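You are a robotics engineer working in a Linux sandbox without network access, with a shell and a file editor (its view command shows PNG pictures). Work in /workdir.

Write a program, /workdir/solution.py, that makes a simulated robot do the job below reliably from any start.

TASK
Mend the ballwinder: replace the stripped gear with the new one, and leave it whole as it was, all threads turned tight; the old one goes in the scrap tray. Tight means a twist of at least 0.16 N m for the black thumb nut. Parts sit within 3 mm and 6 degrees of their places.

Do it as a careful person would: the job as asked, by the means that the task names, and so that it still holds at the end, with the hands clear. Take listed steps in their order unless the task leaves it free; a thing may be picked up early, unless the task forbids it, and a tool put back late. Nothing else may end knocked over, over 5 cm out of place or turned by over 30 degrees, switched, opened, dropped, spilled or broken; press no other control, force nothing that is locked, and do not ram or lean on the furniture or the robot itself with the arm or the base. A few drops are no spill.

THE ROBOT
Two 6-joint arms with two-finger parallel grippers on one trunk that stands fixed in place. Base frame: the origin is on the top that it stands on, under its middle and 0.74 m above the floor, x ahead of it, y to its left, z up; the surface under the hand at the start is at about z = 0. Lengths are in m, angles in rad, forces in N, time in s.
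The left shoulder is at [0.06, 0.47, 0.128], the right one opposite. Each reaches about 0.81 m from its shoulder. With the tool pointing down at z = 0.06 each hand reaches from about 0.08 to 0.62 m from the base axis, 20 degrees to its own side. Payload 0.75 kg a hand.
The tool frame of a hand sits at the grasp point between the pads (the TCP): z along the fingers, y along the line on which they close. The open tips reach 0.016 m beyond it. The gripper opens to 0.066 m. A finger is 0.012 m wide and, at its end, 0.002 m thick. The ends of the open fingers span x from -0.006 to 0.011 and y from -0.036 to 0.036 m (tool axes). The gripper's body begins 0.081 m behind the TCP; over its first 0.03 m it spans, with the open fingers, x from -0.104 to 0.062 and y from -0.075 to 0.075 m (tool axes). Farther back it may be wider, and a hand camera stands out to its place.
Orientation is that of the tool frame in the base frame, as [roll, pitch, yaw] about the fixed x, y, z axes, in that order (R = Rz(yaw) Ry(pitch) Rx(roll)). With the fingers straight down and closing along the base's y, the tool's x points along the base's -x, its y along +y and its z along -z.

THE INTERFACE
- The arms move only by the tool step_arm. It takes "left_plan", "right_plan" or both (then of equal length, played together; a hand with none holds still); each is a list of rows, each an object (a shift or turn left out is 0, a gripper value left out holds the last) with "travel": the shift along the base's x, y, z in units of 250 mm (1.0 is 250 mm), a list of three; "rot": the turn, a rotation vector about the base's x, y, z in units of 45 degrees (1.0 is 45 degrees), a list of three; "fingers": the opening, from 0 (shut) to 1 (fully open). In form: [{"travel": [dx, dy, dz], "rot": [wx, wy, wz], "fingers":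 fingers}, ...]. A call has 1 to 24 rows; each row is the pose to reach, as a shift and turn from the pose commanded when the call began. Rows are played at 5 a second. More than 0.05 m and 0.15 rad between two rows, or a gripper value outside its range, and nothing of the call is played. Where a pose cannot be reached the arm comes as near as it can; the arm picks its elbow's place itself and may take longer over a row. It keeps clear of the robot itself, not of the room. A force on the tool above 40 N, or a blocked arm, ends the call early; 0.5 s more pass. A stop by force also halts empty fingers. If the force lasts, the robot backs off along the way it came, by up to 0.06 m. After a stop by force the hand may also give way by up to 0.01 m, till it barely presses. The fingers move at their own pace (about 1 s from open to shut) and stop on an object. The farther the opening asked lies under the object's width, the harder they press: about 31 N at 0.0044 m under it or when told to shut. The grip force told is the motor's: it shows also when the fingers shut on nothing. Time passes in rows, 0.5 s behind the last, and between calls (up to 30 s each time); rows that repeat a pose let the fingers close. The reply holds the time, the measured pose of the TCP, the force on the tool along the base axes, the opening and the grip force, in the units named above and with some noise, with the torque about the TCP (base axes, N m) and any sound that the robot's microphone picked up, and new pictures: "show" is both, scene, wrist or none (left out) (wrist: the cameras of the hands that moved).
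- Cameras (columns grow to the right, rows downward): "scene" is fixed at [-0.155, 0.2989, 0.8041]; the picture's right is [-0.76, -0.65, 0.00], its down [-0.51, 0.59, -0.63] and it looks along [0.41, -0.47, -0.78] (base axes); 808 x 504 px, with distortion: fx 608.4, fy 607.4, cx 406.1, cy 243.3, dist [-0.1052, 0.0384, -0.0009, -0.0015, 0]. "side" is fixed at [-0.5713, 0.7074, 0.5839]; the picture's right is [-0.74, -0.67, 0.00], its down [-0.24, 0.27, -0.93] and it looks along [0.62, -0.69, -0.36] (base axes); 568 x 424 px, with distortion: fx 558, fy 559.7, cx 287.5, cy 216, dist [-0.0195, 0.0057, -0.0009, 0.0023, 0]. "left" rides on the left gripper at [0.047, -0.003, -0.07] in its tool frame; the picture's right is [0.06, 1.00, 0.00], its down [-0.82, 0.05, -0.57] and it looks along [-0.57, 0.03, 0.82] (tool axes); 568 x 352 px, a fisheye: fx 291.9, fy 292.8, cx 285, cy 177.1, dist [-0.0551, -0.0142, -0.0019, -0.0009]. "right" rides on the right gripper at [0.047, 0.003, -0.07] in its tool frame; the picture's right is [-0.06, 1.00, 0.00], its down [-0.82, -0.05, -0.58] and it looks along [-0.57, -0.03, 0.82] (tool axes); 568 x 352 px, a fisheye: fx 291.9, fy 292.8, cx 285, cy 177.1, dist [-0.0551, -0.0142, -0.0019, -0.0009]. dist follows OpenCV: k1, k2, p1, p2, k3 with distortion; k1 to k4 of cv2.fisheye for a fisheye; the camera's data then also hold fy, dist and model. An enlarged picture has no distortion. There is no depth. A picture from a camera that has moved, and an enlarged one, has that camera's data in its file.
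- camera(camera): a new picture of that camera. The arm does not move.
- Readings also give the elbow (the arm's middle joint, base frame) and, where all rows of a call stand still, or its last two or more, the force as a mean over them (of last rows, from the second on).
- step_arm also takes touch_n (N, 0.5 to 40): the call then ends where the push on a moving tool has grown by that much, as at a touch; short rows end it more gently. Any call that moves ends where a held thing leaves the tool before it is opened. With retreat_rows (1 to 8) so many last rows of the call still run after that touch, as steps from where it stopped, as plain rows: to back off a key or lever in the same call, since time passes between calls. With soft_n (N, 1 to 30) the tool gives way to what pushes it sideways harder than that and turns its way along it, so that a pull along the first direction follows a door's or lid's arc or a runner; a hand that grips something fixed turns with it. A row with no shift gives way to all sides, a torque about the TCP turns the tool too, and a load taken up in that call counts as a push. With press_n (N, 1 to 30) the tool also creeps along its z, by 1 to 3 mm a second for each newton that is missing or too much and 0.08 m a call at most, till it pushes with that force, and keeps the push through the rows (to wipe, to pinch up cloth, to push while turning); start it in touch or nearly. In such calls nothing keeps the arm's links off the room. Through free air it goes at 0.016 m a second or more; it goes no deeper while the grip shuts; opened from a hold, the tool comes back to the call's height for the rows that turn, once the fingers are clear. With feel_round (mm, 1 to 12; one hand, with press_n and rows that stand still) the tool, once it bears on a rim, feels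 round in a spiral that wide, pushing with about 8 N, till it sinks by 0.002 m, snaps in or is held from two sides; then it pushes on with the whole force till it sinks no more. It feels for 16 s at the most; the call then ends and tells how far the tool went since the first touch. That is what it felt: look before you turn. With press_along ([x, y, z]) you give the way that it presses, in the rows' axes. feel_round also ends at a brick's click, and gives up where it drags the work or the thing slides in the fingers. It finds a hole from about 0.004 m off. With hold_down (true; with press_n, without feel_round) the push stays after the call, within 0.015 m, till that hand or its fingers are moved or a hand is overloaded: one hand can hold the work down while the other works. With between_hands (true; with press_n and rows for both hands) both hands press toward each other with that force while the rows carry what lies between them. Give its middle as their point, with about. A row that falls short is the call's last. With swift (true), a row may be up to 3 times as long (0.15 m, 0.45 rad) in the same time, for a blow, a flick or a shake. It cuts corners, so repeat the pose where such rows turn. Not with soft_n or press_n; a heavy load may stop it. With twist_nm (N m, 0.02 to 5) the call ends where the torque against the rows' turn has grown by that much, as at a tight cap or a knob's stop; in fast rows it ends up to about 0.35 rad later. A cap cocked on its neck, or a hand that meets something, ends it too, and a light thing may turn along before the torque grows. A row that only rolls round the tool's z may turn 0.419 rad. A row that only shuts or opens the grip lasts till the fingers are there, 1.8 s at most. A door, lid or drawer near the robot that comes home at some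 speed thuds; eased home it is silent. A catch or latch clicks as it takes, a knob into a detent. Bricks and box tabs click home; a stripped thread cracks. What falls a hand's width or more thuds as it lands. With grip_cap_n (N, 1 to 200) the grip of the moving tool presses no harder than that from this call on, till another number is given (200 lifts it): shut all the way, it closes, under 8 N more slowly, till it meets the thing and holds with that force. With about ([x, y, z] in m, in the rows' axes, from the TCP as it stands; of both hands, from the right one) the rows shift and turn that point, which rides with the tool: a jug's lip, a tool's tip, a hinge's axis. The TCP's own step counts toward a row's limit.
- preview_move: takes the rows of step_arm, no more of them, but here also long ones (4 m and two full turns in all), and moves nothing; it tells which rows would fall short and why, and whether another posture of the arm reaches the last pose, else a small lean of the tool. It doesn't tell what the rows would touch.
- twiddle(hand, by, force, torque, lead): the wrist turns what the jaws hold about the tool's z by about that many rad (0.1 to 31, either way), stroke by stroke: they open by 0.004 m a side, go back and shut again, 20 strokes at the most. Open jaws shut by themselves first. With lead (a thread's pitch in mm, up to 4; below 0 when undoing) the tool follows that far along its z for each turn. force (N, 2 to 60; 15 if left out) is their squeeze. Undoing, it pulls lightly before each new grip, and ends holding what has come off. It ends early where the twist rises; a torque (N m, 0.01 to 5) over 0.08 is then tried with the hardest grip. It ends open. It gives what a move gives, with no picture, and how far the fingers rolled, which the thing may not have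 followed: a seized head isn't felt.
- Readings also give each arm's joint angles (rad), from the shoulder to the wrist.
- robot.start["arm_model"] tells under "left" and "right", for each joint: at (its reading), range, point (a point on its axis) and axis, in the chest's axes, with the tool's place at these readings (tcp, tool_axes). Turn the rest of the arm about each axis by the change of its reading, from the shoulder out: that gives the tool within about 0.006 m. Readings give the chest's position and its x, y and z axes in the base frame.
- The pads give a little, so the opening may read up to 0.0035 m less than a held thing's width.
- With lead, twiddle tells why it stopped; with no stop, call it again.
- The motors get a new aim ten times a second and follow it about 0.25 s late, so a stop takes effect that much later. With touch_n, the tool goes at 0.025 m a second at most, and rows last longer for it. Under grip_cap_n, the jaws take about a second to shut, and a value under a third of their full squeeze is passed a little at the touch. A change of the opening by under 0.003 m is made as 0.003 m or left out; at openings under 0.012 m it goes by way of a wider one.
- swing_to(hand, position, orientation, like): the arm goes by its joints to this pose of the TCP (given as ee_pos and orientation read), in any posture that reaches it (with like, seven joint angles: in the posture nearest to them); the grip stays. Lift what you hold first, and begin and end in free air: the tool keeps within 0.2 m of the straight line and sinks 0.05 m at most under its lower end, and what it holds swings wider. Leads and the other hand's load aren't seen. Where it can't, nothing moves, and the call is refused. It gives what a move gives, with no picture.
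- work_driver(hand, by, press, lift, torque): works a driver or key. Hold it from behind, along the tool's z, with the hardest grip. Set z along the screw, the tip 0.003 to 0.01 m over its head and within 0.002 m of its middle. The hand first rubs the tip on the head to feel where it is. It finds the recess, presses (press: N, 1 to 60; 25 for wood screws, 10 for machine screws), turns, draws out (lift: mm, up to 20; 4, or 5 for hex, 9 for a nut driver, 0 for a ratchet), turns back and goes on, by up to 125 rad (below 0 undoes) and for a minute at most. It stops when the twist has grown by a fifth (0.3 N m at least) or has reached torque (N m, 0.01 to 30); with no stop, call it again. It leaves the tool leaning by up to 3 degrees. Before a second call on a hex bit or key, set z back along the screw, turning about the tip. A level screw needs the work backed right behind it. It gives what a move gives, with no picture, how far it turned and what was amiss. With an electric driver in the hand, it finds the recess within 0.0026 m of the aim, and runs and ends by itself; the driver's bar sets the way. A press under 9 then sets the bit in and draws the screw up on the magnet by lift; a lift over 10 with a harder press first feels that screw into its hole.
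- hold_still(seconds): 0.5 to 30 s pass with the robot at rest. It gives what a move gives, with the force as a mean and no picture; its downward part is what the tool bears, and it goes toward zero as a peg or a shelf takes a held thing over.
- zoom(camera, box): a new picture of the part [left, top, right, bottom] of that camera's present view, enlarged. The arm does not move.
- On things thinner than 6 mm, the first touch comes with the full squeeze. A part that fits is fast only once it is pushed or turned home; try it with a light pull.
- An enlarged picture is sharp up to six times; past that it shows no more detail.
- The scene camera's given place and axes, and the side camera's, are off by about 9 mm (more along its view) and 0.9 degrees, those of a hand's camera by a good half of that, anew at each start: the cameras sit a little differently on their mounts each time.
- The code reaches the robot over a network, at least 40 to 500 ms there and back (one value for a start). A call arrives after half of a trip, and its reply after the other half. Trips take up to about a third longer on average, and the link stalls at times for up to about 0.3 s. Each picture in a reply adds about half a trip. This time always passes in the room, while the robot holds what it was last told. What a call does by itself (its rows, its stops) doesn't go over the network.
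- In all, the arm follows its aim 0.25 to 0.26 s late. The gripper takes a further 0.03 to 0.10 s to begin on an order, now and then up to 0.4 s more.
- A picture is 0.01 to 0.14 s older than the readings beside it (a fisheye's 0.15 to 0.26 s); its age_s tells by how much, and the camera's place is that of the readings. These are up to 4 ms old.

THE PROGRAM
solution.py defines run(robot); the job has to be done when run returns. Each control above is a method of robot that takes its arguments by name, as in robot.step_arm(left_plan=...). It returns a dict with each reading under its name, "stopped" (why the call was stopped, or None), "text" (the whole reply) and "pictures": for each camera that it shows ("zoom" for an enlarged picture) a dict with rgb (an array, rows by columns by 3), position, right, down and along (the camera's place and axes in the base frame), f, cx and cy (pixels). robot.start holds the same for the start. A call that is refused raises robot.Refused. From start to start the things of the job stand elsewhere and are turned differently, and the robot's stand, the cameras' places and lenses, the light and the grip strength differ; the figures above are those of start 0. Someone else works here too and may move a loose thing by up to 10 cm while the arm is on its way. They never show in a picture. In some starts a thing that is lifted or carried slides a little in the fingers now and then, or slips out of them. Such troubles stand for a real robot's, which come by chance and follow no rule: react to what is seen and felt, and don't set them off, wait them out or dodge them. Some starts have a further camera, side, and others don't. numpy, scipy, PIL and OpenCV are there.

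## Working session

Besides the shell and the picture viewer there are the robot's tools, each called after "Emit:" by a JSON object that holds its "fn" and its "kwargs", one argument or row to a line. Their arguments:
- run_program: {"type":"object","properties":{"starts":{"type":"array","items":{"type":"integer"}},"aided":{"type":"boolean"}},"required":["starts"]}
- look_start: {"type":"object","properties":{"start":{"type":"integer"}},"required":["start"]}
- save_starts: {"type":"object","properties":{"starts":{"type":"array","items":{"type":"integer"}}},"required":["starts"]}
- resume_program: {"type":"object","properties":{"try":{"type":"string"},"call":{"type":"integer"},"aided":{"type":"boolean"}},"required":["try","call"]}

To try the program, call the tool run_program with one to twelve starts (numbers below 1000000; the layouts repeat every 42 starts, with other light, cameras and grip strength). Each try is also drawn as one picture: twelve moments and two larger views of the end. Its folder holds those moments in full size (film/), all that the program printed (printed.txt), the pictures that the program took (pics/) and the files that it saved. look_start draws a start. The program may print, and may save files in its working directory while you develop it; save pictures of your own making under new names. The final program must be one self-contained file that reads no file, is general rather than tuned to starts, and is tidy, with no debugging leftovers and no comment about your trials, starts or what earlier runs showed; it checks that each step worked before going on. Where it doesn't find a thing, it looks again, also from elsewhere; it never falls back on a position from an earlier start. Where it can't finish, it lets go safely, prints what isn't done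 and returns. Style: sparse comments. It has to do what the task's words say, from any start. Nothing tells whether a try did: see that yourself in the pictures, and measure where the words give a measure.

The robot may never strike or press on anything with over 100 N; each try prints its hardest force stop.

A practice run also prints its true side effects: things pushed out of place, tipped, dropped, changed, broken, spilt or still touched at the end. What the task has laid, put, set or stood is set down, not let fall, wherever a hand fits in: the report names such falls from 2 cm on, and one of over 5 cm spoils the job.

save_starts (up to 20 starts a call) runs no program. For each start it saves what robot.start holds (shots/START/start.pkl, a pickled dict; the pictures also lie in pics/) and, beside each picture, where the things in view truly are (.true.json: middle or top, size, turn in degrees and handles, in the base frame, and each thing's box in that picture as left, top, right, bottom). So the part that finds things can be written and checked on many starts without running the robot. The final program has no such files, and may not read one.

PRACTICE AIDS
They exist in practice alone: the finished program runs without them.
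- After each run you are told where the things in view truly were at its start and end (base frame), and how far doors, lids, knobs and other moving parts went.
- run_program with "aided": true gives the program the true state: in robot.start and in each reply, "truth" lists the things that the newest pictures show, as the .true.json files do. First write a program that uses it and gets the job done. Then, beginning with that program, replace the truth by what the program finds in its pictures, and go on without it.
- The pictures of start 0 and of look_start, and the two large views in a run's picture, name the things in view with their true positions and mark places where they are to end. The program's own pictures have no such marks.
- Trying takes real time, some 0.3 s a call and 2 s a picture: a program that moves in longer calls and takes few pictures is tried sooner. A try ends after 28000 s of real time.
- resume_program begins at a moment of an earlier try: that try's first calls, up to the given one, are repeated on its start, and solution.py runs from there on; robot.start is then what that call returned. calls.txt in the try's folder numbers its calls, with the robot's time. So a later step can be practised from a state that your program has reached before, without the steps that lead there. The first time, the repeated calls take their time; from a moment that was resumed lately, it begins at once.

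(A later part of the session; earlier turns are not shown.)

```bash
cd /workdir; cat > dev/look.py <<'E'
import pickle, json, numpy as np, cv2,glob
for i in range(60):
    s=pickle.load(open(f'shots/{i}/start.pkl','rb'))
    d={}
    for f in glob.glob(f'shots/{i}/pics/*.true.json'):
        for o in json.load(open(f))['things']:
            if 'centre' in o: d[o['name']]=o
    print(i,len(s['pictures']),len(d),' '.join(f"{n[:5]} {d[n]['centre'][:2]} {d[n]['yaw']}" for n in ['ballwinder base','new gear','scrap tray','leaflet'] if n in d), d['ballwinder base']['size'], d['new gear']['size'],d['ballwinder crank']['centre'])
    for n in d:
        if n not in ['large drive gear','spindle pinion','new gear','bridge plate','black thumb nut','ballwinder crank','winding cone','stripped gear','leaflet','scrap tray','ballwinder base']: print('   extra',d[n])
E
python3 dev/look.py
```

```text
0 4 11 ballw [0.14, 0.05] -90.0 new g [0.114, -0.157] -24.0 scrap [0.249, -0.297] -79.0 leafl [0.445, 0.062] -74.0 [0.236, 0.092, 0.057] [0.039, 0.039, 0.02] [0.119, 0.097, 0.073]
1 4 11 ballw [0.14, 0.05] -90.0 new g [0.078, -0.241] -66.0 scrap [0.221, -0.237] -95.0 leafl [0.446, -0.018] -74.0 [0.236, 0.092, 0.057] [0.039, 0.039, 0.02] [0.119, 0.097, 0.073]
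2 4 11 ballw [0.14, 0.05] -90.0 new g [0.046, -0.149] -136.0 scrap [0.227, -0.246] -122.0 leafl [0.405, 0.084] -79.0 [0.236, 0.092, 0.057] [0.039, 0.039, 0.02] [0.119, 0.097, 0.073]
3 4 11 ballw [0.14, 0.05] -90.0 new g [0.034, -0.158] -20.0 scrap [0.172, -0.243] -173.0 leafl [0.394, 0.01] -103.0 [0.236, 0.092, 0.057] [0.039, 0.039, 0.02] [0.119, 0.097, 0.073]
4 4 11 ballw [0.14, 0.05] -90.0 new g [0.012, -0.23] -110.0 scrap [0.187, -0.295] -92.0 leafl [0.401, 0.071] -74.0 [0.236, 0.092, 0.057] [0.039, 0.039, 0.02] [0.119, 0.097, 0.073]
5 4 11 ballw [0.14, 0.05] -90.0 new g [0.104, -0.134] -67.0 scrap [0.233, -0.199] -79.0 leafl [0.346, 0.116] -86.0 [0.236, 0.092, 0.057] [0.039, 0.039, 0.02] [0.119, 0.097, 0.073]
6 4 11 ballw [0.14, 0.05] -90.0 new g [0.085, -0.155] 76.0 scrap [0.104, -0.27] -64.0 leafl [0.422, -0.017] -74.0 [0.236, 0.092, 0.057] [0.039, 0.039, 0.02] [0.119, 0.097, 0.073]
7 4 11 ballw [0.14, 0.05] -90.0 new g [0.096, -0.119] 103.0 scrap [0.154, -0.247] 138.0 leafl [0.328, 0.072] -97.0 [0.236, 0.092, 0.057] [0.039, 0.039, 0.02] [0.119, 0.097, 0.073]
8 4 10 ballw [0.11, -0.05] 90.0 new g [0.019, 0.115] -133.0 scrap [0.204, 0.273] -29.0 [0.236, 0.092, 0.057] [0.039, 0.039, 0.02] [0.131, -0.097, 0.073]
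9 4 10 ballw [0.16, -0.05] 90.0 new g [0.201, 0.239] 15.0 scrap [0.02, 0.28] 96.0 [0.236, 0.092, 0.057] [0.039, 0.039, 0.02] [0.181, -0.097, 0.073]
10 4 11 ballw [0.14, 0.05] -90.0 new g [0.055, -0.114] -113.0 scrap [0.197, -0.2] -96.0 leafl [0.376, 0.111] -78.0 [0.236, 0.092, 0.057] [0.039, 0.039, 0.02] [0.119, 0.097, 0.073]
11 4 11 ballw [0.14, 0.05] -90.0 new g [0.088, -0.194] 153.0 scrap [0.254, -0.231] -170.0 leafl [0.441, 0.085] -91.0 [0.236, 0.092, 0.057] [0.039, 0.039, 0.02] [0.119, 0.097, 0.073]
12 4 11 ballw [0.14, 0.05] -90.0 new g [-0.002, -0.089] -161.0 scrap [0.305, -0.284] -105.0 leafl [0.36, 0.124] -73.0 [0.236, 0.092, 0.057] [0.039, 0.039, 0.02] [0.119, 0.097, 0.073]
13 4 11 ballw [0.14, 0.05] -90.0 new g [0.011, -0.131] 50.0 scrap [0.116, -0.231] 4.0 leafl [0.418, 0.133] -105.0 [0.236, 0.092, 0.057] [0.039, 0.039, 0.02] [0.119, 0.097, 0.073]
14 4 11 ballw [0.14, 0.05] -90.0 new g [0.215, -0.158] -145.0 scrap [0.096, -0.268] 59.0 leafl [0.415, 0.137] -96.0 [0.236, 0.092, 0.057] [0.039, 0.039, 0.02] [0.119, 0.097, 0.073]
15 4 11 ballw [0.14, 0.05] -90.0 new g [0.013, -0.097] 48.0 scrap [0.14, -0.237] -2.0 leafl [0.352, -0.018] -97.0 [0.236, 0.092, 0.057] [0.039, 0.039, 0.02] [0.119, 0.097, 0.073]
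16 4 11 ballw [0.14, 0.05] -90.0 new g [0.27, -0.146] -64.0 scrap [0.201, -0.292] -116.0 leafl [0.413, 0.167] -76.0 [0.236, 0.092, 0.057] [0.039, 0.039, 0.02] [0.119, 0.097, 0.073]
17 4 11 ballw [0.14, 0.05] -90.0 new g [0.263, -0.09] -81.0 scrap [0.119, -0.282] -81.0 leafl [0.43, -0.038] -85.0 [0.236, 0.092, 0.057] [0.039, 0.039, 0.02] [0.119, 0.097, 0.073]
18 4 11 ballw [0.14, 0.05] -90.0 new g [0.073, -0.177] 106.0 scrap [0.219, -0.328] -113.0 leafl [0.32, 0.082] -91.0 [0.236, 0.092, 0.057] [0.039, 0.039, 0.02] [0.119, 0.097, 0.073]
19 4 11 ballw [0.14, 0.05] -90.0 new g [0.139, -0.16] 91.0 scrap [0.283, -0.296] -77.0 leafl [0.443, 0.148] -83.0 [0.236, 0.092, 0.057] [0.039, 0.039, 0.02] [0.119, 0.097, 0.073]
20 4 11 ballw [0.14, 0.05] -90.0 new g [0.003, -0.14] -6.0 scrap [0.176, -0.244] -51.0 leafl [0.367, 0.075] -84.0 [0.236, 0.092, 0.057] [0.039, 0.039, 0.02] [0.119, 0.097, 0.073]
21 4 10 ballw [0.11, -0.1] 90.0 new g [0.239, 0.097] -23.0 scrap [0.06, 0.256] 53.0 [0.236, 0.092, 0.057] [0.039, 0.039, 0.02] [0.131, -0.147, 0.073]
22 4 10 ballw [0.11, -0.1] 90.0 new g [0.162, 0.06] 35.0 scrap [0.209, 0.235] 73.0 [0.236, 0.092, 0.057] [0.039, 0.039, 0.02] [0.131, -0.147, 0.073]
23 4 11 ballw [0.14, 0.05] -90.0 new g [0.119, -0.169] 58.0 scrap [0.267, -0.207] -74.0 leafl [0.396, 0.176] -86.0 [0.236, 0.092, 0.057] [0.039, 0.039, 0.02] [0.119, 0.097, 0.073]
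24 4 10 ballw [0.16, -0.05] 90.0 new g [0.122, 0.123] 164.0 scrap [0.201, 0.248] 90.0 [0.236, 0.092, 0.057] [0.039, 0.039, 0.02] [0.181, -0.097, 0.073]
25 4 11 ballw [0.14, 0.05] -90.0 new g [0.034, 0.112] 25.0 scrap [0.226, -0.256] -111.0 leafl [0.393, 0.133] -104.0 [0.236, 0.092, 0.057] [0.039, 0.039, 0.02] [0.119, 0.097, 0.073]
26 4 11 ballw [0.14, 0.05] -90.0 new g [0.06, -0.15] -50.0 scrap [0.157, -0.291] 36.0 leafl [0.414, 0.013] -73.0 [0.236, 0.092, 0.057] [0.039, 0.039, 0.02] [0.119, 0.097, 0.073]
27 4 11 ballw [0.14, 0.05] -90.0 new g [0.062, -0.14] -104.0 scrap [0.177, -0.177] -68.0 leafl [0.411, 0.177] -77.0 [0.236, 0.092, 0.057] [0.039, 0.039, 0.02] [0.119, 0.097, 0.073]
28 4 11 ballw [0.14, 0.05] -90.0 new g [0.036, -0.139] -10.0 scrap [0.175, -0.258] -87.0 leafl [0.445, 0.082] -76.0 [0.236, 0.092, 0.057] [0.039, 0.039, 0.02] [0.119, 0.097, 0.073]
29 4 11 ballw [0.14, 0.05] -90.0 new g [0.158, -0.138] 62.0 scrap [0.274, -0.214] -57.0 leafl [0.429, 0.156] -70.0 [0.236, 0.092, 0.057] [0.039, 0.039, 0.02] [0.119, 0.097, 0.073]
30 4 11 ballw [0.14, 0.05] -90.0 new g [0.084, -0.128] 26.0 scrap [0.251, -0.207] 158.0 leafl [0.361, 0.127] -81.0 [0.236, 0.092, 0.057] [0.039, 0.039, 0.02] [0.119, 0.097, 0.073]
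31 4 11 ballw [0.14, 0.05] -90.0 new g [0.041, -0.17] 18.0 scrap [0.179, -0.167] -127.0 leafl [0.393, 0.091] -87.0 [0.236, 0.092, 0.057] [0.039, 0.039, 0.02] [0.119, 0.097, 0.073]
32 4 11 ballw [0.14, 0.05] -90.0 new g [0.043, -0.277] -40.0 scrap [0.193, -0.31] -77.0 leafl [0.452, 0.035] -107.0 [0.236, 0.092, 0.057] [0.039, 0.039, 0.02] [0.119, 0.097, 0.073]
33 4 11 ballw [0.14, 0.05] -90.0 new g [0.059, -0.22] -89.0 scrap [0.178, -0.279] -120.0 leafl [0.42, 0.106] -107.0 [0.236, 0.092, 0.057] [0.039, 0.039, 0.02] [0.119, 0.097, 0.073]Traceback (most recent call last):
  File "/workdir/dev/look.py", line 8, in <module>
    print(i,len(s['pictures']),len(d),' '.join(f"{n[:5]} {d[n]['centre'][:2]} {d[n]['yaw']}" for n in ['ballwinder base','new gear','scrap tray','leaflet'] if n in d), d['ballwinder base']['size'], d['new gear']['size'],d['ballwinder crank']['centre'])
                                                                                                                                                                        ~^^^^^^^^^^^^^^^^^^^
KeyError: 'ballwinder base'
```

```bash
cd /workdir; cat > dev/look.py <<'E'
import pickle, json, numpy as np, cv2,glob
for i in range(34,60):
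    s=pickle.load(open(f'shots/{i}/start.pkl','rb'))
    d={}
    for f in glob.glob(f'shots/{i}/pics/*.true.json'):
        for o in json.load(open(f))['things']:
            if 'centre' in o: d[o['name']]=o
    print(i,len(s['pictures']),len(d),' '.join(f"{n[:5]} {d[n]['centre'][:2]} {d[n]['yaw']}" for n in ['bridge plate','new gear','scrap tray','leaflet'] if n in d))
    for n in d:
        if n not in ['large drive gear','spindle pinion','new gear','bridge plate','black thumb nut','ballwinder crank','winding cone','stripped gear','leaflet','scrap tray','ballwinder base']: print('   extra',d[n])
for k in range(5):
    ims=[cv2.resize(cv2.imread(f'shots/{i}/pics/000_scene.png'),None,fx=.7,fy=.7,interpolation=cv2.INTER_AREA) for i in range(12*k,12*k+12)]
    for j,im in enumerate(ims): cv2.putText(im,str(12*k+j),(5,25),0,.8,(0,255,255),2)
    cv2.imwrite(f'dev/m{k}.png',np.vstack([np.hstack(ims[3*r:3*r+3]) for r in range(4)]))
E
python3 dev/look.py
```

```text
34 4 8 bridg [0.11, -0.1] 90.0 new g [0.239, -0.025] 119.0
35 4 9 bridg [0.11, -0.1] 90.0 new g [0.249, -0.006] 31.0
36 4 11 bridg [0.14, 0.05] -90.0 new g [0.051, -0.215] -12.0 scrap [0.218, -0.25] -84.0 leafl [0.463, -0.073] -110.0
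37 4 11 bridg [0.14, 0.05] -90.0 new g [0.043, -0.272] 122.0 scrap [0.15, -0.302] -108.0 leafl [0.395, 0.152] -106.0
38 4 11 bridg [0.14, 0.05] -90.0 new g [0.142, -0.216] 14.0 scrap [0.306, -0.173] -74.0 leafl [0.333, 0.181] -88.0
39 4 11 bridg [0.14, 0.05] -90.0 new g [0.12, -0.167] 119.0 scrap [0.235, -0.176] -78.0 leafl [0.465, -0.084] -107.0
40 4 11 bridg [0.14, 0.05] -90.0 new g [0.195, -0.304] 37.0 scrap [0.136, -0.163] -19.0 leafl [0.412, 0.161] -76.0
41 4 11 bridg [0.14, 0.05] -90.0 new g [-0.002, -0.161] 128.0 scrap [0.134, -0.206] 177.0 leafl [0.382, -0.03] -70.0
42 4 11 bridg [0.14, 0.05] -90.0 new g [0.114, -0.157] -24.0 scrap [0.249, -0.297] -79.0 leafl [0.445, 0.062] -74.0
43 4 11 bridg [0.14, 0.05] -90.0 new g [0.078, -0.241] -66.0 scrap [0.221, -0.237] -95.0 leafl [0.446, -0.018] -74.0
44 4 11 bridg [0.14, 0.05] -90.0 new g [0.046, -0.149] -136.0 scrap [0.227, -0.246] -122.0 leafl [0.405, 0.084] -79.0
45 4 11 bridg [0.14, 0.05] -90.0 new g [0.034, -0.158] -20.0 scrap [0.172, -0.243] -173.0 leafl [0.394, 0.01] -103.0
46 4 11 bridg [0.14, 0.05] -90.0 new g [0.012, -0.23] -110.0 scrap [0.187, -0.295] -92.0 leafl [0.401, 0.071] -74.0
47 4 11 bridg [0.14, 0.05] -90.0 new g [0.104, -0.134] -67.0 scrap [0.233, -0.199] -79.0 leafl [0.346, 0.116] -86.0
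48 4 11 bridg [0.14, 0.05] -90.0 new g [0.085, -0.155] 76.0 scrap [0.104, -0.27] -64.0 leafl [0.422, -0.017] -74.0
49 4 11 bridg [0.14, 0.05] -90.0 new g [0.096, -0.119] 103.0 scrap [0.154, -0.247] 138.0 leafl [0.328, 0.072] -97.0
50 4 10 bridg [0.11, -0.05] 90.0 new g [0.019, 0.115] -133.0 scrap [0.204, 0.273] -29.0
51 4 10 bridg [0.16, -0.05] 90.0 new g [0.201, 0.239] 15.0 scrap [0.02, 0.28] 96.0
52 4 11 bridg [0.14, 0.05] -90.0 new g [0.055, -0.114] -113.0 scrap [0.197, -0.2] -96.0 leafl [0.376, 0.111] -78.0
53 4 11 bridg [0.14, 0.05] -90.0 new g [0.088, -0.194] 153.0 scrap [0.254, -0.231] -170.0 leafl [0.441, 0.085] -91.0
54 4 11 bridg [0.14, 0.05] -90.0 new g [-0.002, -0.089] -161.0 scrap [0.305, -0.284] -105.0 leafl [0.36, 0.124] -73.0
55 4 11 bridg [0.14, 0.05] -90.0 new g [0.011, -0.131] 50.0 scrap [0.116, -0.231] 4.0 leafl [0.418, 0.133] -105.0
56 4 11 bridg [0.14, 0.05] -90.0 new g [0.215, -0.158] -145.0 scrap [0.096, -0.268] 59.0 leafl [0.415, 0.137] -96.0
57 4 11 bridg [0.14, 0.05] -90.0 new g [0.013, -0.097] 48.0 scrap [0.14, -0.237] -2.0 leafl [0.352, -0.018] -97.0
58 4 11 bridg [0.14, 0.05] -90.0 new g [0.27, -0.146] -64.0 scrap [0.201, -0.292] -116.0 leafl [0.413, 0.167] -76.0
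59 4 11 bridg [0.14, 0.05] -90.0 new g [0.263, -0.09] -81.0 scrap [0.119, -0.282] -81.0 leafl [0.43, -0.038] -85.0
```

View /workdir/dev/m0.png

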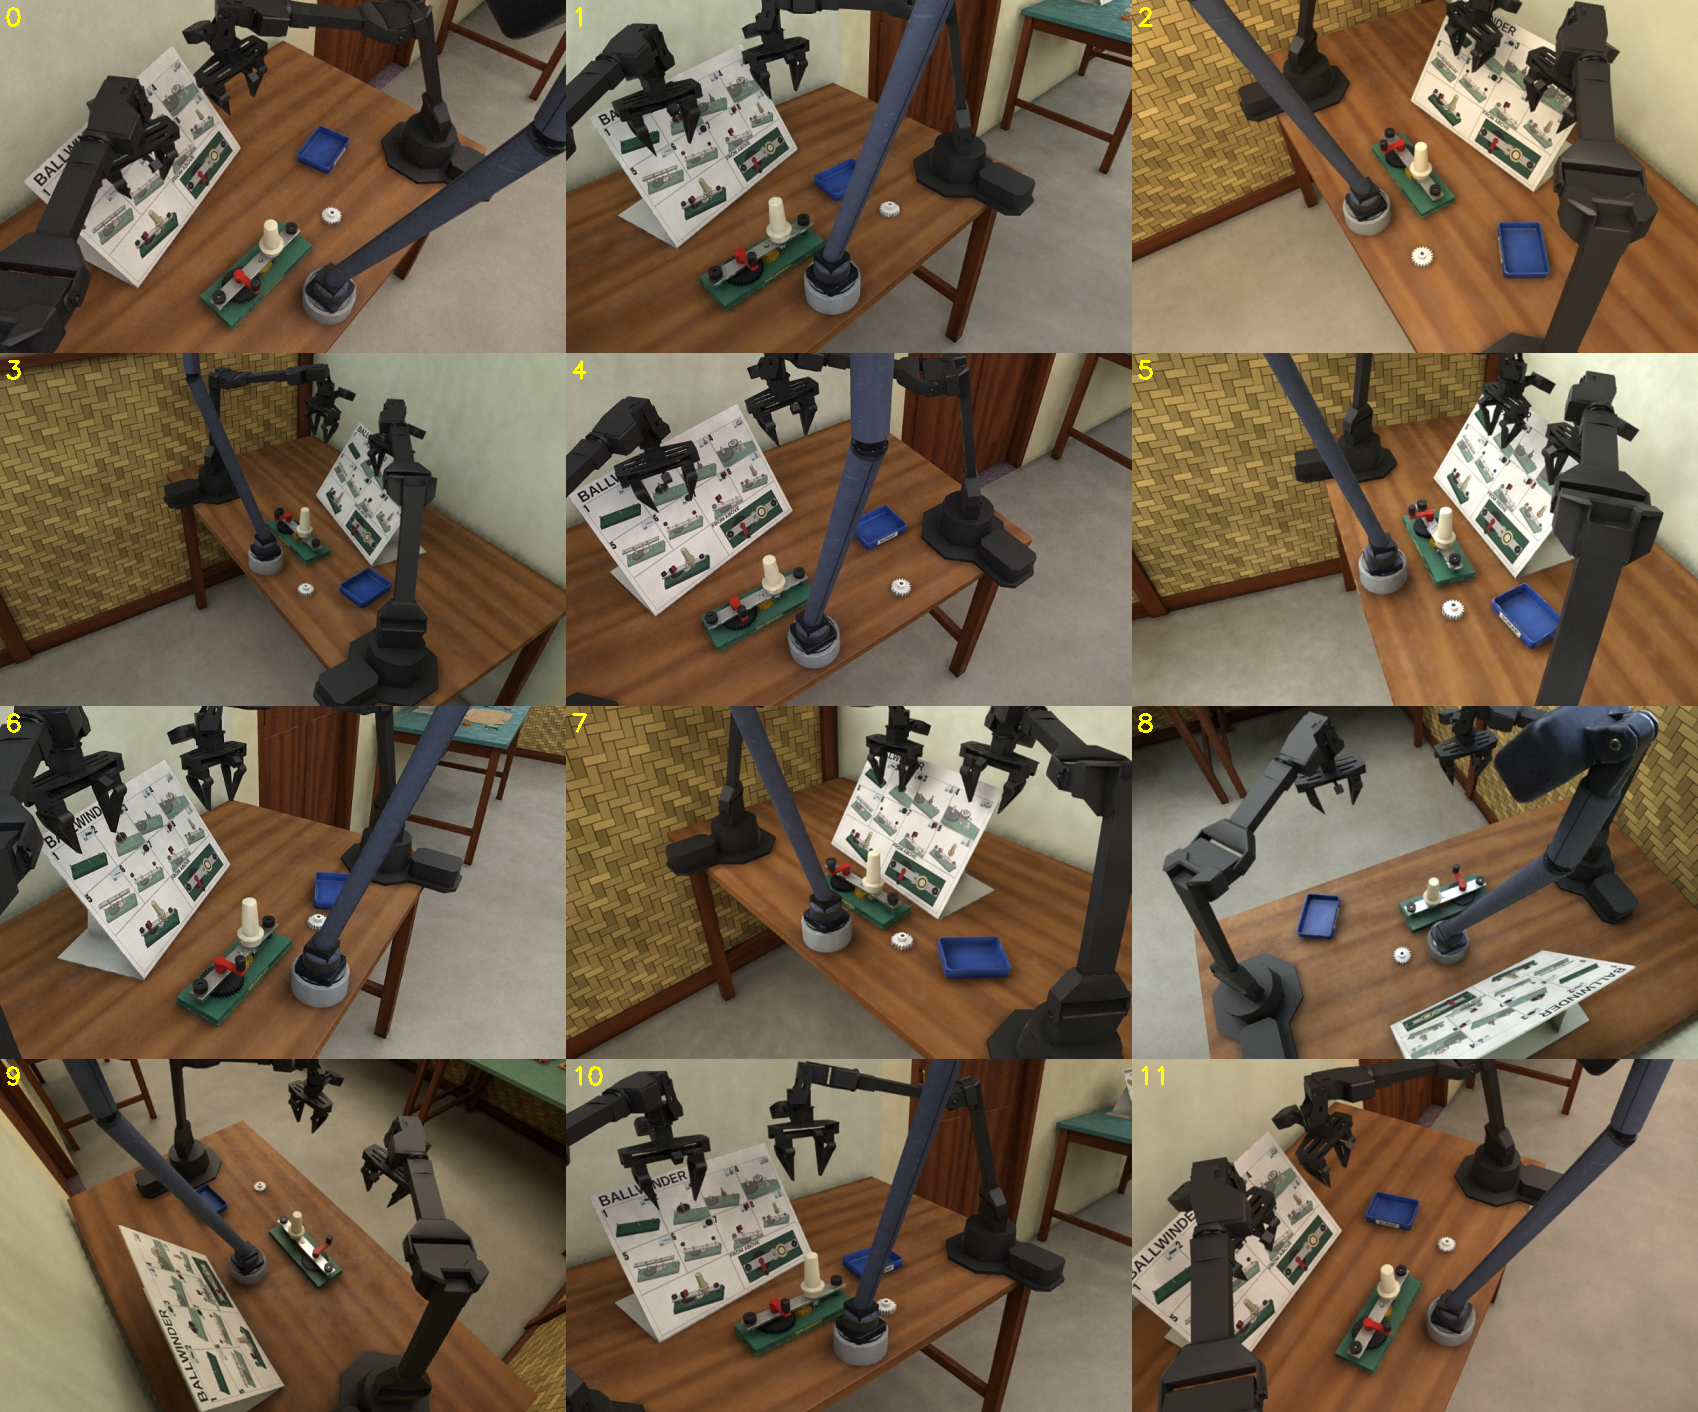

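View /workdir/dev/m2.png

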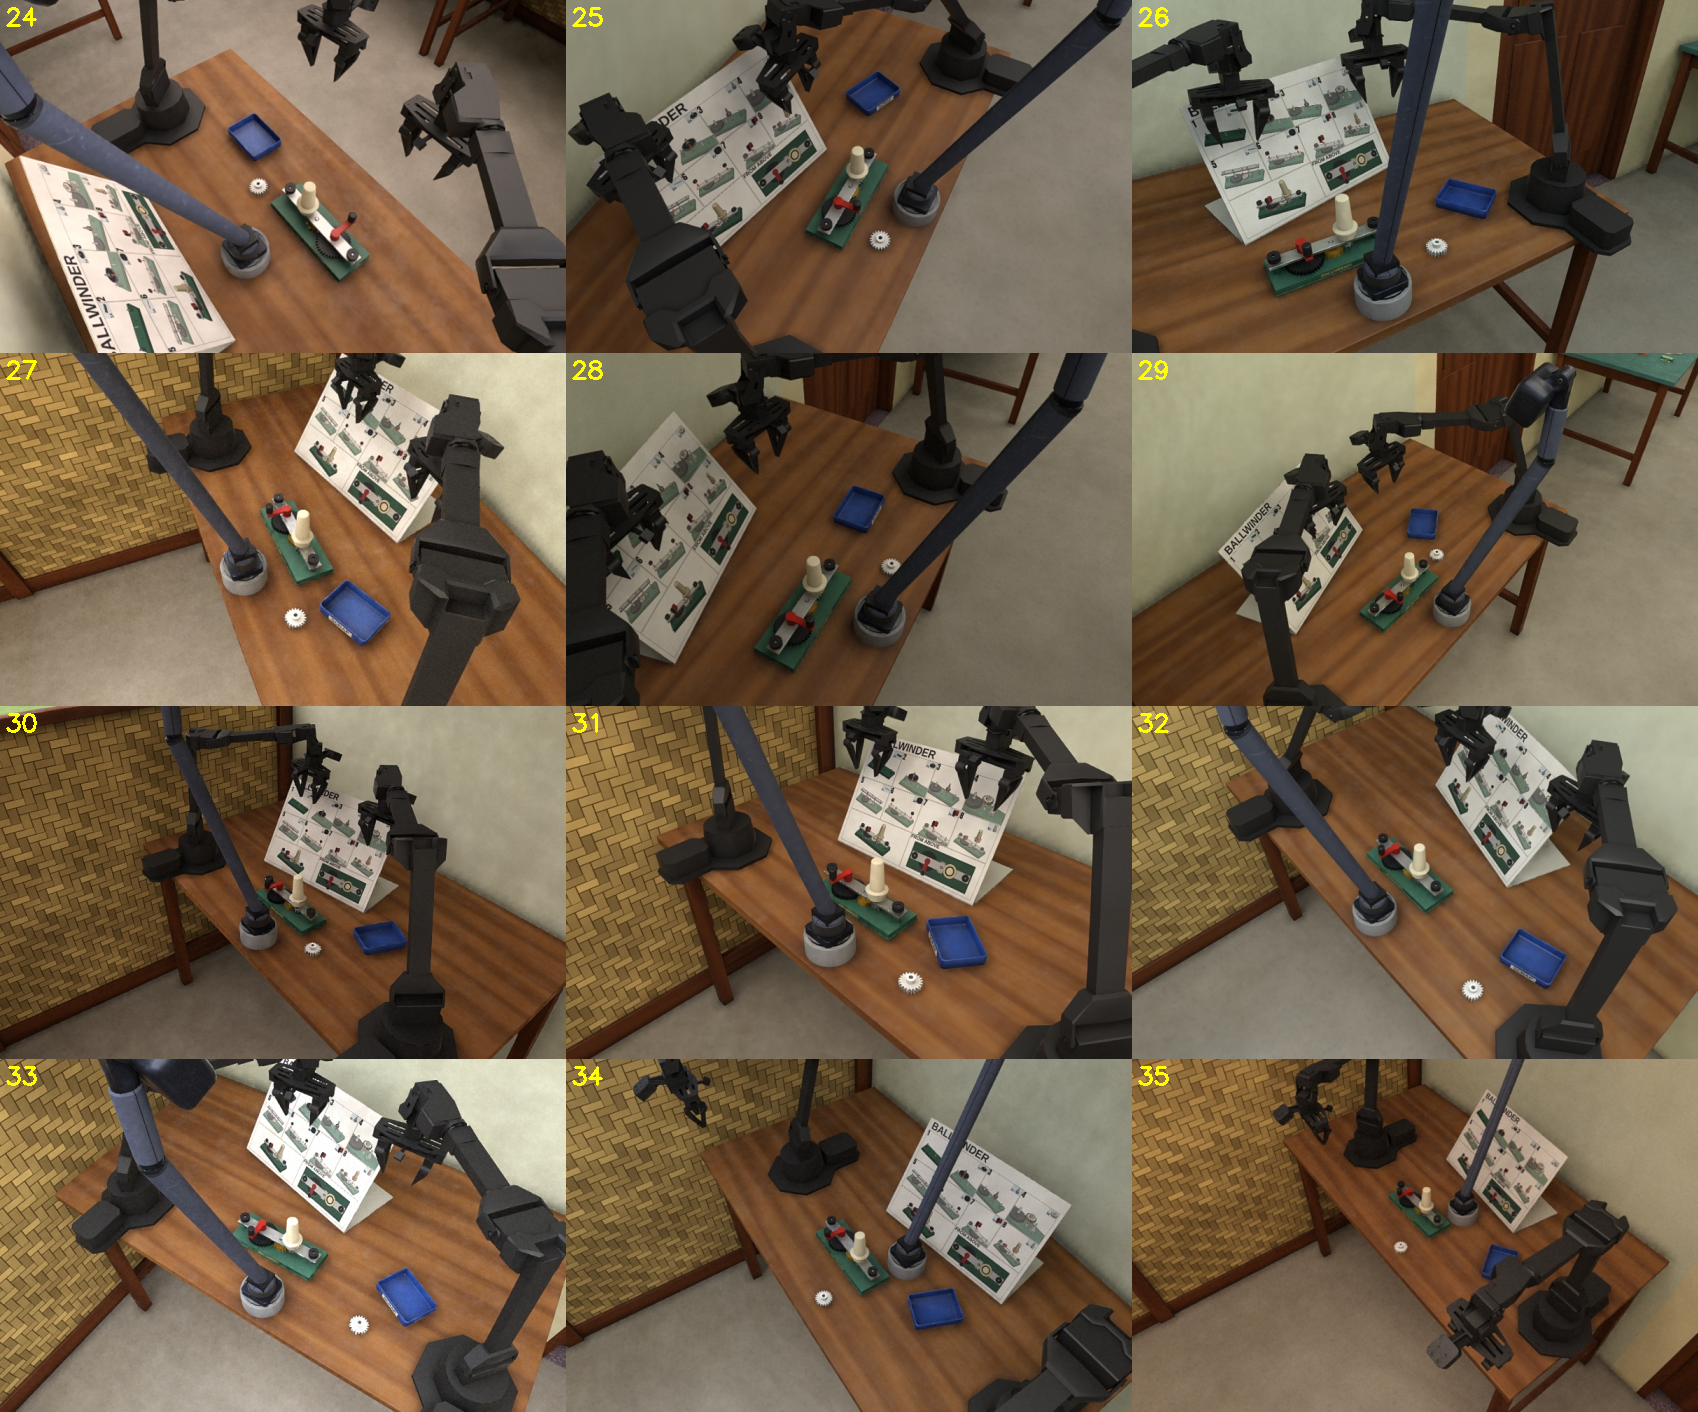

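```bash
cd /workdir; cat > solution.py <<'E'
import numpy as np, pickle, time
from scipy.spatial.transform import Rotation as Rot
def run(robot):
    st={'r':robot.start}
    def pose(h): 
        r=st['r']; return np.array(r[h+'_ee_pos']),Rot.from_euler('xyz',r[h+'_orientation'])
    cmd={h:pose(h) for h in ('left','right')}
    def down(yaw,tilt=0): return Rot.from_euler('z',yaw,degrees=True)*Rot.from_euler('y',180+tilt,degrees=True)
    def go(h,p,R,show='none',f=None):
        p0,R0=cmd[h]; d=np.array(p)-p0; w=(R*R0.inv()).as_rotvec()
        n=int(max(np.linalg.norm(d)/.03,np.linalg.norm(w)/.14))+1
        rows=[dict(travel=list(d*k/n/.25),rot=list(w*k/n/(np.pi/4))) for k in range(1,n+1)]
        if f is not None: 
            for r in rows: r['fingers']=f
        r=robot.step_arm(**{h+'_plan':rows},show=show); st['r']=r; cmd[h]=(np.array(p),R)
        print(h,p,'\n',r['text'])
        return r
    r=robot.zoom(camera='scene',box=[270,290,470,480]); print(r['text'],{k:v for k,v in r['pictures']['zoom'].items() if k!='rgb'},r['pictures']['zoom']['rgb'].shape)
    go('left',[.25,.30,.25],down(0))
    go('right',[.25,-.25,.25],down(0))
    robot.zoom(camera='scene',box=[30,60,350,420])
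    robot.zoom(camera='side',box=[170,230,320,350])
    go('right',[.22,.02,.26],down(0,-25),'wrist')
    for b in ([150,0,420,170],[150,90,420,260],[200,170,370,340]):
        r=robot.zoom(camera='right',box=b); print(r['text'],{k:v for k,v in r['pictures']['zoom'].items() if k!='rgb'},r['pictures']['zoom']['rgb'].shape)
    go('right',[.2,-.05,.20],down(0),'wrist')
    go('right',[.14,-.05,.18],down(90),'wrist')
    go('right',[.14,-.05,.10],down(90),'both')
    go('right',[.14,-.05,.10],down(90),'wrist',f=.4)
    go('right',[.14,-.05,.10],down(90),'wrist',f=0)
    go('right',[.14,-.25,.22],down(90),'none')
    go('left',[.14,.15,.18],down(-90),'wrist')
    go('left',[.14,.15,.10],down(-90),'both')
    r=robot.zoom(camera='left',box=[200,60,370,230])
    go('left',[.14,.1,.13],down(0),'both')
    r=robot.zoom(camera='left',box=[200,0,370,150])
    print(r.keys()); print(r.get('truth'))
E
```

```text
(no output)
```

Emit:
{"fn": "run_program", "kwargs": {
  "starts": [0],
  "aided": true
}}

```text
start 0: the program ran to its end; ended at 25 s after 20 calls; force stops 0; side effects: none; picture: runs/004_start0/film.png
truly, at the start (base frame, m): large drive gear middle [0.14, 0.097, 0.035], turned -90.0 degrees; spindle pinion middle [0.14, 0.009, 0.035], turned -90.0 degrees; new gear middle [0.114, -0.157, 0.01], turned -24.0 degrees; bridge plate middle [0.14, 0.05, 0.042], turned -90.0 degrees; black thumb nut middle [0.14, 0.15, 0.052], turned -90.0 degrees; black thumb nut middle [0.14, -0.05, 0.052], turned -90.0 degrees; ballwinder crank middle [0.119, 0.097, 0.073], turned -90.0 degrees; winding cone middle [0.14, 0.009, 0.094], turned -90.0 degrees; stripped gear middle [0.14, 0.041, 0.028], turned -90.0 degrees; scrap tray top [0.249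, -0.297, 0.004], turned -79.0 degrees; leaflet middle [0.445, 0.062, 0.133], turned -74.0 degrees; ballwinder base middle [0.14, 0.05, 0.029], turned -90.0 degrees; scrap tray middle [0.249, -0.297, 0.013], turned -79.0 degrees
truly, at the end (base frame, m): large drive gear middle [0.14, 0.097, 0.035], turned -90.0 degrees; spindle pinion middle [0.14, 0.009, 0.035], turned -90.0 degrees; new gear middle [0.114, -0.157, 0.01], turned -24.0 degrees; bridge plate middle [0.14, 0.05, 0.042], turned -90.0 degrees; black thumb nut middle [0.14, 0.15, 0.052], turned -90.0 degrees; black thumb nut middle [0.14, -0.05, 0.052], turned -90.0 degrees; ballwinder crank middle [0.119, 0.097, 0.073], turned -90.0 degrees; winding cone middle [0.14, 0.009, 0.094], turned -90.0 degrees; stripped gear middle [0.14, 0.041, 0.028], turned -90.0 degrees; scrap tray top [0.249, -0.297, 0.004], turned -79.0 degrees; ballwinder base middle [0.14, 0.05, 0.029], turned -90.0 degrees; scrap tray middle [0.249, -0.297, 0.013], turned -79.0 degrees; leaflet middle [0.445, 0.062, 0.133], turned -74.0 degrees
force: 0.1
left_joint angles: [1.361, 0.089, 0.0, 1.785, -0.01, 1.264, 1.365]
left_elbow: [0.0779, 0.386, 0.422]
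right_ee_pos: [0.1387, -0.2487, 0.2249]
right_orientation: [3.123, 0.002, -1.571]
right_force: [1.4, 4.4, 1.1]
right_wrist_torque: [0.13, -0.07, 0.0]
right_opening: 0.0
right_finger_force: 23.6
right_joint angles: [1.215, -0.407, 0.0, 1.986, 0.017, 1.567, -0.356]
right_elbow: [0.0379, -0.5301, 0.4269]
left joints allow a turn about the tool's z of: [4.363, -1.571]
chest position: [-0.0001, -0.0, 0.1278]
chest axes: [[1.0, 0.0, 0.0], [0.0, 1.0, 0.0], [0.0, 0.0, 1.0]]
dict_keys(['stopped', 'text', '2.71 times; it has an f, cx and cy of its own', 'truth', 'pictures'])
[{'name': 'large drive gear', 'centre': [0.14, 0.097, 0.035], 'size': [0.071, 0.071, 0.056], 'yaw': -90.0, 'tilt': 0, 'foot_top_z': [0.007, 0.063]}, {'name': 'spindle pinion', 'centre': [0.14, 0.009, 0.035], 'size': [0.023, 0.023, 0.056], 'yaw': -90.0, 'tilt': 0, 'foot_top_z': [0.007, 0.063]}, {'name': 'new gear', 'centre': [0.114, -0.157, 0.01], 'size': [0.039, 0.039, 0.02], 'yaw': -24.0, 'tilt': 0, 'foot_top_z': [0.0, 0.02]}, {'name': 'bridge plate', 'centre': [0.14, 0.05, 0.042], 'size': [0.228, 0.028, 0.006], 'yaw': -90.0, 'tilt': 0, 'foot_top_z': [0.039, 0.045]}, {'name': 'black thumb nut', 'centre': [0.14, 0.15, 0.052], 'size': [0.025, 0.025, 0.015], 'yaw': -90.0, 'tilt': 0, 'foot_top_z': [0.045, 0.06]}, {'name': 'black thumb nut', 'centre': [0.14, -0.05, 0.052], 'size': [0.025, 0.025, 0.015], 'yaw': -90.0, 'tilt': 0, 'foot_top_z': [0.045, 0.06]}, {'name': 'ballwinder crank', 'centre': [0.119, 0.097, 0.073], 'size': [0.02, 0.062, 0.048], 'yaw': -90.0, 'tilt': 0, 'foot_top_z': [0.049, 0.097]}, {'name': 'winding cone', 'centre': [0.14, 0.009, 0.094], 'size': [0.048, 0.048, 0.09], 'yaw': -90.0, 'tilt': 0, 'foot_top_z': [0.049, 0.139]}, {'name': 'stripped gear', 'centre': [0.14, 0.041, 0.028], 'size': [0.039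, 0.039, 0.02], 'yaw': -90.0, 'tilt': 0, 'foot_top_z': [0.018, 0.038]}, {'name': 'scrap tray', 'top': [0.249, -0.297, 0.004], 'size': [0.114, 0.084], 'yaw': -79.0}, {'name': 'ballwinder base', 'centre': [0.14, 0.05, 0.029], 'size': [0.236, 0.092, 0.057], 'yaw': -90.0, 'tilt': 0, 'foot_top_z': [0.0, 0.057]}, {'name': 'scrap tray', 'centre': [0.249, -0.297, 0.013], 'size': [0.12, 0.09, 0.025], 'yaw': -79.0, 'tilt': 0, 'foot_top_z': [0.0, 0.025]}, {'name': 'leaflet', 'centre': [0.445, 0.062, 0.133], 'size': [0.42, 0.193, 0.265], 'yaw': -74.0, 'tilt': 0, 'foot_top_z': [0.0, 0.265]}]
```

```bash
cd /workdir; ls runs/004_start0 runs/004_start0/*/; cat runs/004_start0/calls.txt | cut -c1-200; grep -v -E "^chest|elbow" runs/004_start0/printed.txt | cut -c1-400 | head -70
```

```text
runs/004_start0:
calls.txt
film
film.png
pics
printed.txt
solution.py

runs/004_start0/film/:
00_0s.png
01_7s.png
02_7s.png
03_13s.png
04_13s.png
05_21s.png
06_21s.png
07_22s.png
08_22s.png
09_25s.png
10_25s.png
11_25s.png

runs/004_start0/pics/:
000_left.json
000_left.png
000_right.json
000_right.png
000_scene.json
000_scene.png
000_side.json
000_side.png
001_zoom.json
001_zoom.png
004_zoom.json
004_zoom.png
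005_zoom.json
005_zoom.png
006_right.json
006_right.png
008_zoom.json
008_zoom.png
009_zoom.json
009_zoom.png
010_zoom.json
010_zoom.png
011_right.json
011_right.png
012_right.json
012_right.png
013_right.json
013_right.png
013_scene.json
013_scene.png
014_right.json
014_right.png
015_right.json
015_right.png
017_left.json
017_left.png
019_left.json
019_left.png
019_scene.json
019_scene.png
020_zoom.json
020_zoom.png
021_left.json
021_left.png
021_scene.json
021_scene.png
022_zoom.json
022_zoom.png
1 0.1 s zoom
2 2.1 s step_arm
3 4.1 s step_arm
4 4.1 s zoom
5 4.2 s zoom
6 6.8 s step_arm
7 6.9 s zoom
8 7.0 s zoom
9 7.1 s zoom
10 8.6 s step_arm
11 11.6 s step_arm
12 12.8 s step_arm
13 14.2 s step_arm
14 15.4 s step_arm
15 17.6 s step_arm
16 20.6 s step_arm
17 21.8 s step_arm
18 21.9 s zoom
19 24.9 s step_arm
20 25.1 s zoom
2.59 times; it has an f, cx and cy of its own {'position': array([-0.155 ,  0.2989,  0.8041]), 'right': array([-0.7584, -0.6518,  0.    ]), 'down': array([-0.5085,  0.5918, -0.6255]), 'along': array([ 0.4077, -0.4744, -0.7802]), 'f': 1577.8, 'cx': 499.4, 'cy': -121.5, 'age_s': 0.032} (507, 808, 3)
left [0.25, 0.3, 0.25] 
 t: 2.1
left_ee_pos: [0.2531, 0.2957, 0.254]
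left_orientation: [-3.137, 0.005, -3.137]
left_force: [4.2, -4.0, 2.3]
left_wrist_torque: [-0.1, -0.17, 0.01]
left_opening: 0.066
left_finger_force: 0.0
left_joint angles: [0.733, -0.328, 0.0, 1.824, 0.002, 1.639, 0.737]
right_ee_pos: [0.3337, -0.1125, 0.2432]
right_orientation: [-3.127, -0.009, -3.138]
right_force: [-2.9, -3.9, -2.3]
right_wrist_torque: [0.17, -0.05, -0.01]
right_opening: 0.066
right_finger_force: 0.1
right_joint angles: [0.918, 0.349, 0.0, 1.044, -0.002, 1.766, 0.913]
left joints allow a turn about the tool's z of: [3.665, -2.269]
right [0.25, -0.25, 0.25] 
 t: 4.1
left_ee_pos: [0.2527, 0.2961, 0.2537]
left_orientation: [-3.137, 0.004, -3.138]
left_force: [3.9, -2.4, 2.3]
left_wrist_torque: [-0.08, -0.17, 0.01]
left_opening: 0.066
left_finger_force: 0.1
left_joint angles: [0.733, -0.33, 0.0, 1.826, 0.002, 1.639, 0.737]
right_ee_pos: [0.2506, -0.2476, 0.2509]
right_orientation: [-3.138, -0.003, -3.138]
right_force: [2.6, 4.1, 2.3]
right_wrist_torque: [-0.08, 0.16, 0.02]
right_opening: 0.066
right_finger_force: 0.0
right_joint angles: [0.862, -0.213, 0.0, 1.728, 0.002, 1.632, 0.857]
right joints allow a turn about the tool's z of: [2.094, -3.84]
right [0.22, 0.02, 0.26] 
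 t: 6.8
left_ee_pos: [0.2526, 0.2961, 0.2537]
left_orientation: [-3.137, 0.004, -3.138]
left_force: [3.1, -3.5, 2.3]
left_wrist_torque: [-0.08, -0.15, -0.03]
left_opening: 0.066
left_finger_force: 0.0
left_joint angles: [0.733, -0.33, 0.0, 1.826, 0.002, 1.639, 0.737]
right_ee_pos: [0.221, 0.0203, 0.2588]
right_orientation: [-3.14, 0.438, -3.128]
right_force: [-2.5, -9.2, -4.4]
right_wrist_torque: [0.09, 0.06, 0.02]
right_opening: 0.066
right_finger_force: 0.0
right_joint angles: [1.415, 0.555, 0.0, 0.717, -0.44, 1.773, 1.292]
right joints allow a turn about the tool's z of: [1.745, -4.363]
1.57 times; it has an f, cx and cy of its own {'position': array([0.149 , 0.0237, 0.3029]), 'right': array([0.0424, 0.9987, 0.0257]), 'down': array([ 0.4946, -0.0434,  0.868 ]), 'along': array([ 0.8681, -0.0241, -0.4959]), 'f': 459.6, 'cx': 283.8, 'cy': 475.1, 'age_s': 0.239} (568, 568, 3)
1.84 times; it has an f, cx and cy of its own {'position': array([0.1491, 0.0239, 0.303 ]), 'right': array([0.0428, 0.9987, 0.0262]), 'down': array([ 0.4943, -0.044 ,  0.8682]), 'along': array([ 0.8682, -0.0242, -0.4956]), 'f': 538.1, 'cx': 283.8, 'cy': 288.7, 'age_s': 0.24} (568, 568, 3)
2.79 times; it has an f, cx and cy of its own {'position': array([0.1491, 0.024 , 0.303 ]), 'right': array([0.0429, 0.9987, 0.0262]), 'down': array([ 0.4943, -0.0441,  0.8682]), 'along': array([ 0.8682, -0.0242, -0.4956]), 'f': 815.0, 'cx': 283.8, 'cy': 22.7, 'age_s': 0.23} (568, 568, 3)
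right [0.2, -0.05, 0.2] 
 t: 8.6
left_ee_pos: [0.2526, 0.2961, 0.2537]
left_orientation: [-3.137, 0.004, -3.138]
left_force: [3.3, -2.6, 1.2]
left_wrist_torque: [-0.08, -0.16, 0.05]
left_opening: 0.066
left_finger_force: 0.0
left_joint angles: [0.733, -0.33, 0.0, 1.826, 0.002, 1.639, 0.737]
right_ee_pos: [0.2007, -0.0491, 0.1941]
right_orientation: [-3.126, 0.007, 3.138]
right_force: [3.1, 9.2, 1.5]
right_wrist_torque: [-0.11, -0.01, 0.02]
right_opening: 0.066
right_finger_force: 0.0
```

```bash
cd /workdir; cat > dev/mont.py <<'E'
import sys,cv2,numpy as np,os
# usage: mont.py out cols height files...
out,cols,H=sys.argv[1],int(sys.argv[2]),int(sys.argv[3]); ims=[]
for f in sys.argv[4:]:
    im=cv2.imread(f)
    if im is None: print('missing',f); continue
    s=H/im.shape[0]; im=cv2.resize(im,None,fx=s,fy=s,interpolation=cv2.INTER_AREA if s<1 else cv2.INTER_CUBIC)
    cv2.putText(im,os.path.basename(f)[:-4],(3,14),0,.5,(0,255,255),1); ims.append(im)
W=max(i.shape[1] for i in ims); rows=(len(ims)+cols-1)//cols
M=np.zeros((rows*H,cols*W,3),np.uint8)
for k,im in enumerate(ims): M[k//cols*H:k//cols*H+im.shape[0],k%cols*W:k%cols*W+im.shape[1]]=im[:H]
cv2.imwrite(out,M)
E
P=runs/004_start0/pics; python3 dev/mont.py dev/a.png 2 507 $P/001_zoom.png $P/004_zoom.png $P/005_zoom.png $P/006_right.png;python3 dev/mont.py dev/b.png 3 352 $P/01[1-5]_right.png $P/0[12]?_left.png $P/013_scene.png $P/020_zoom.png $P/022_zoom.png $P/021_scene.png; python3 -c "
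import cv2,numpy as np
cv2.imwrite('dev/c.png',np.hstack([cv2.imread('$P/%03d_zoom.png'%i)[::-1,::-1] for i in (8,9,10)]))"
```

```text
(no output)
```

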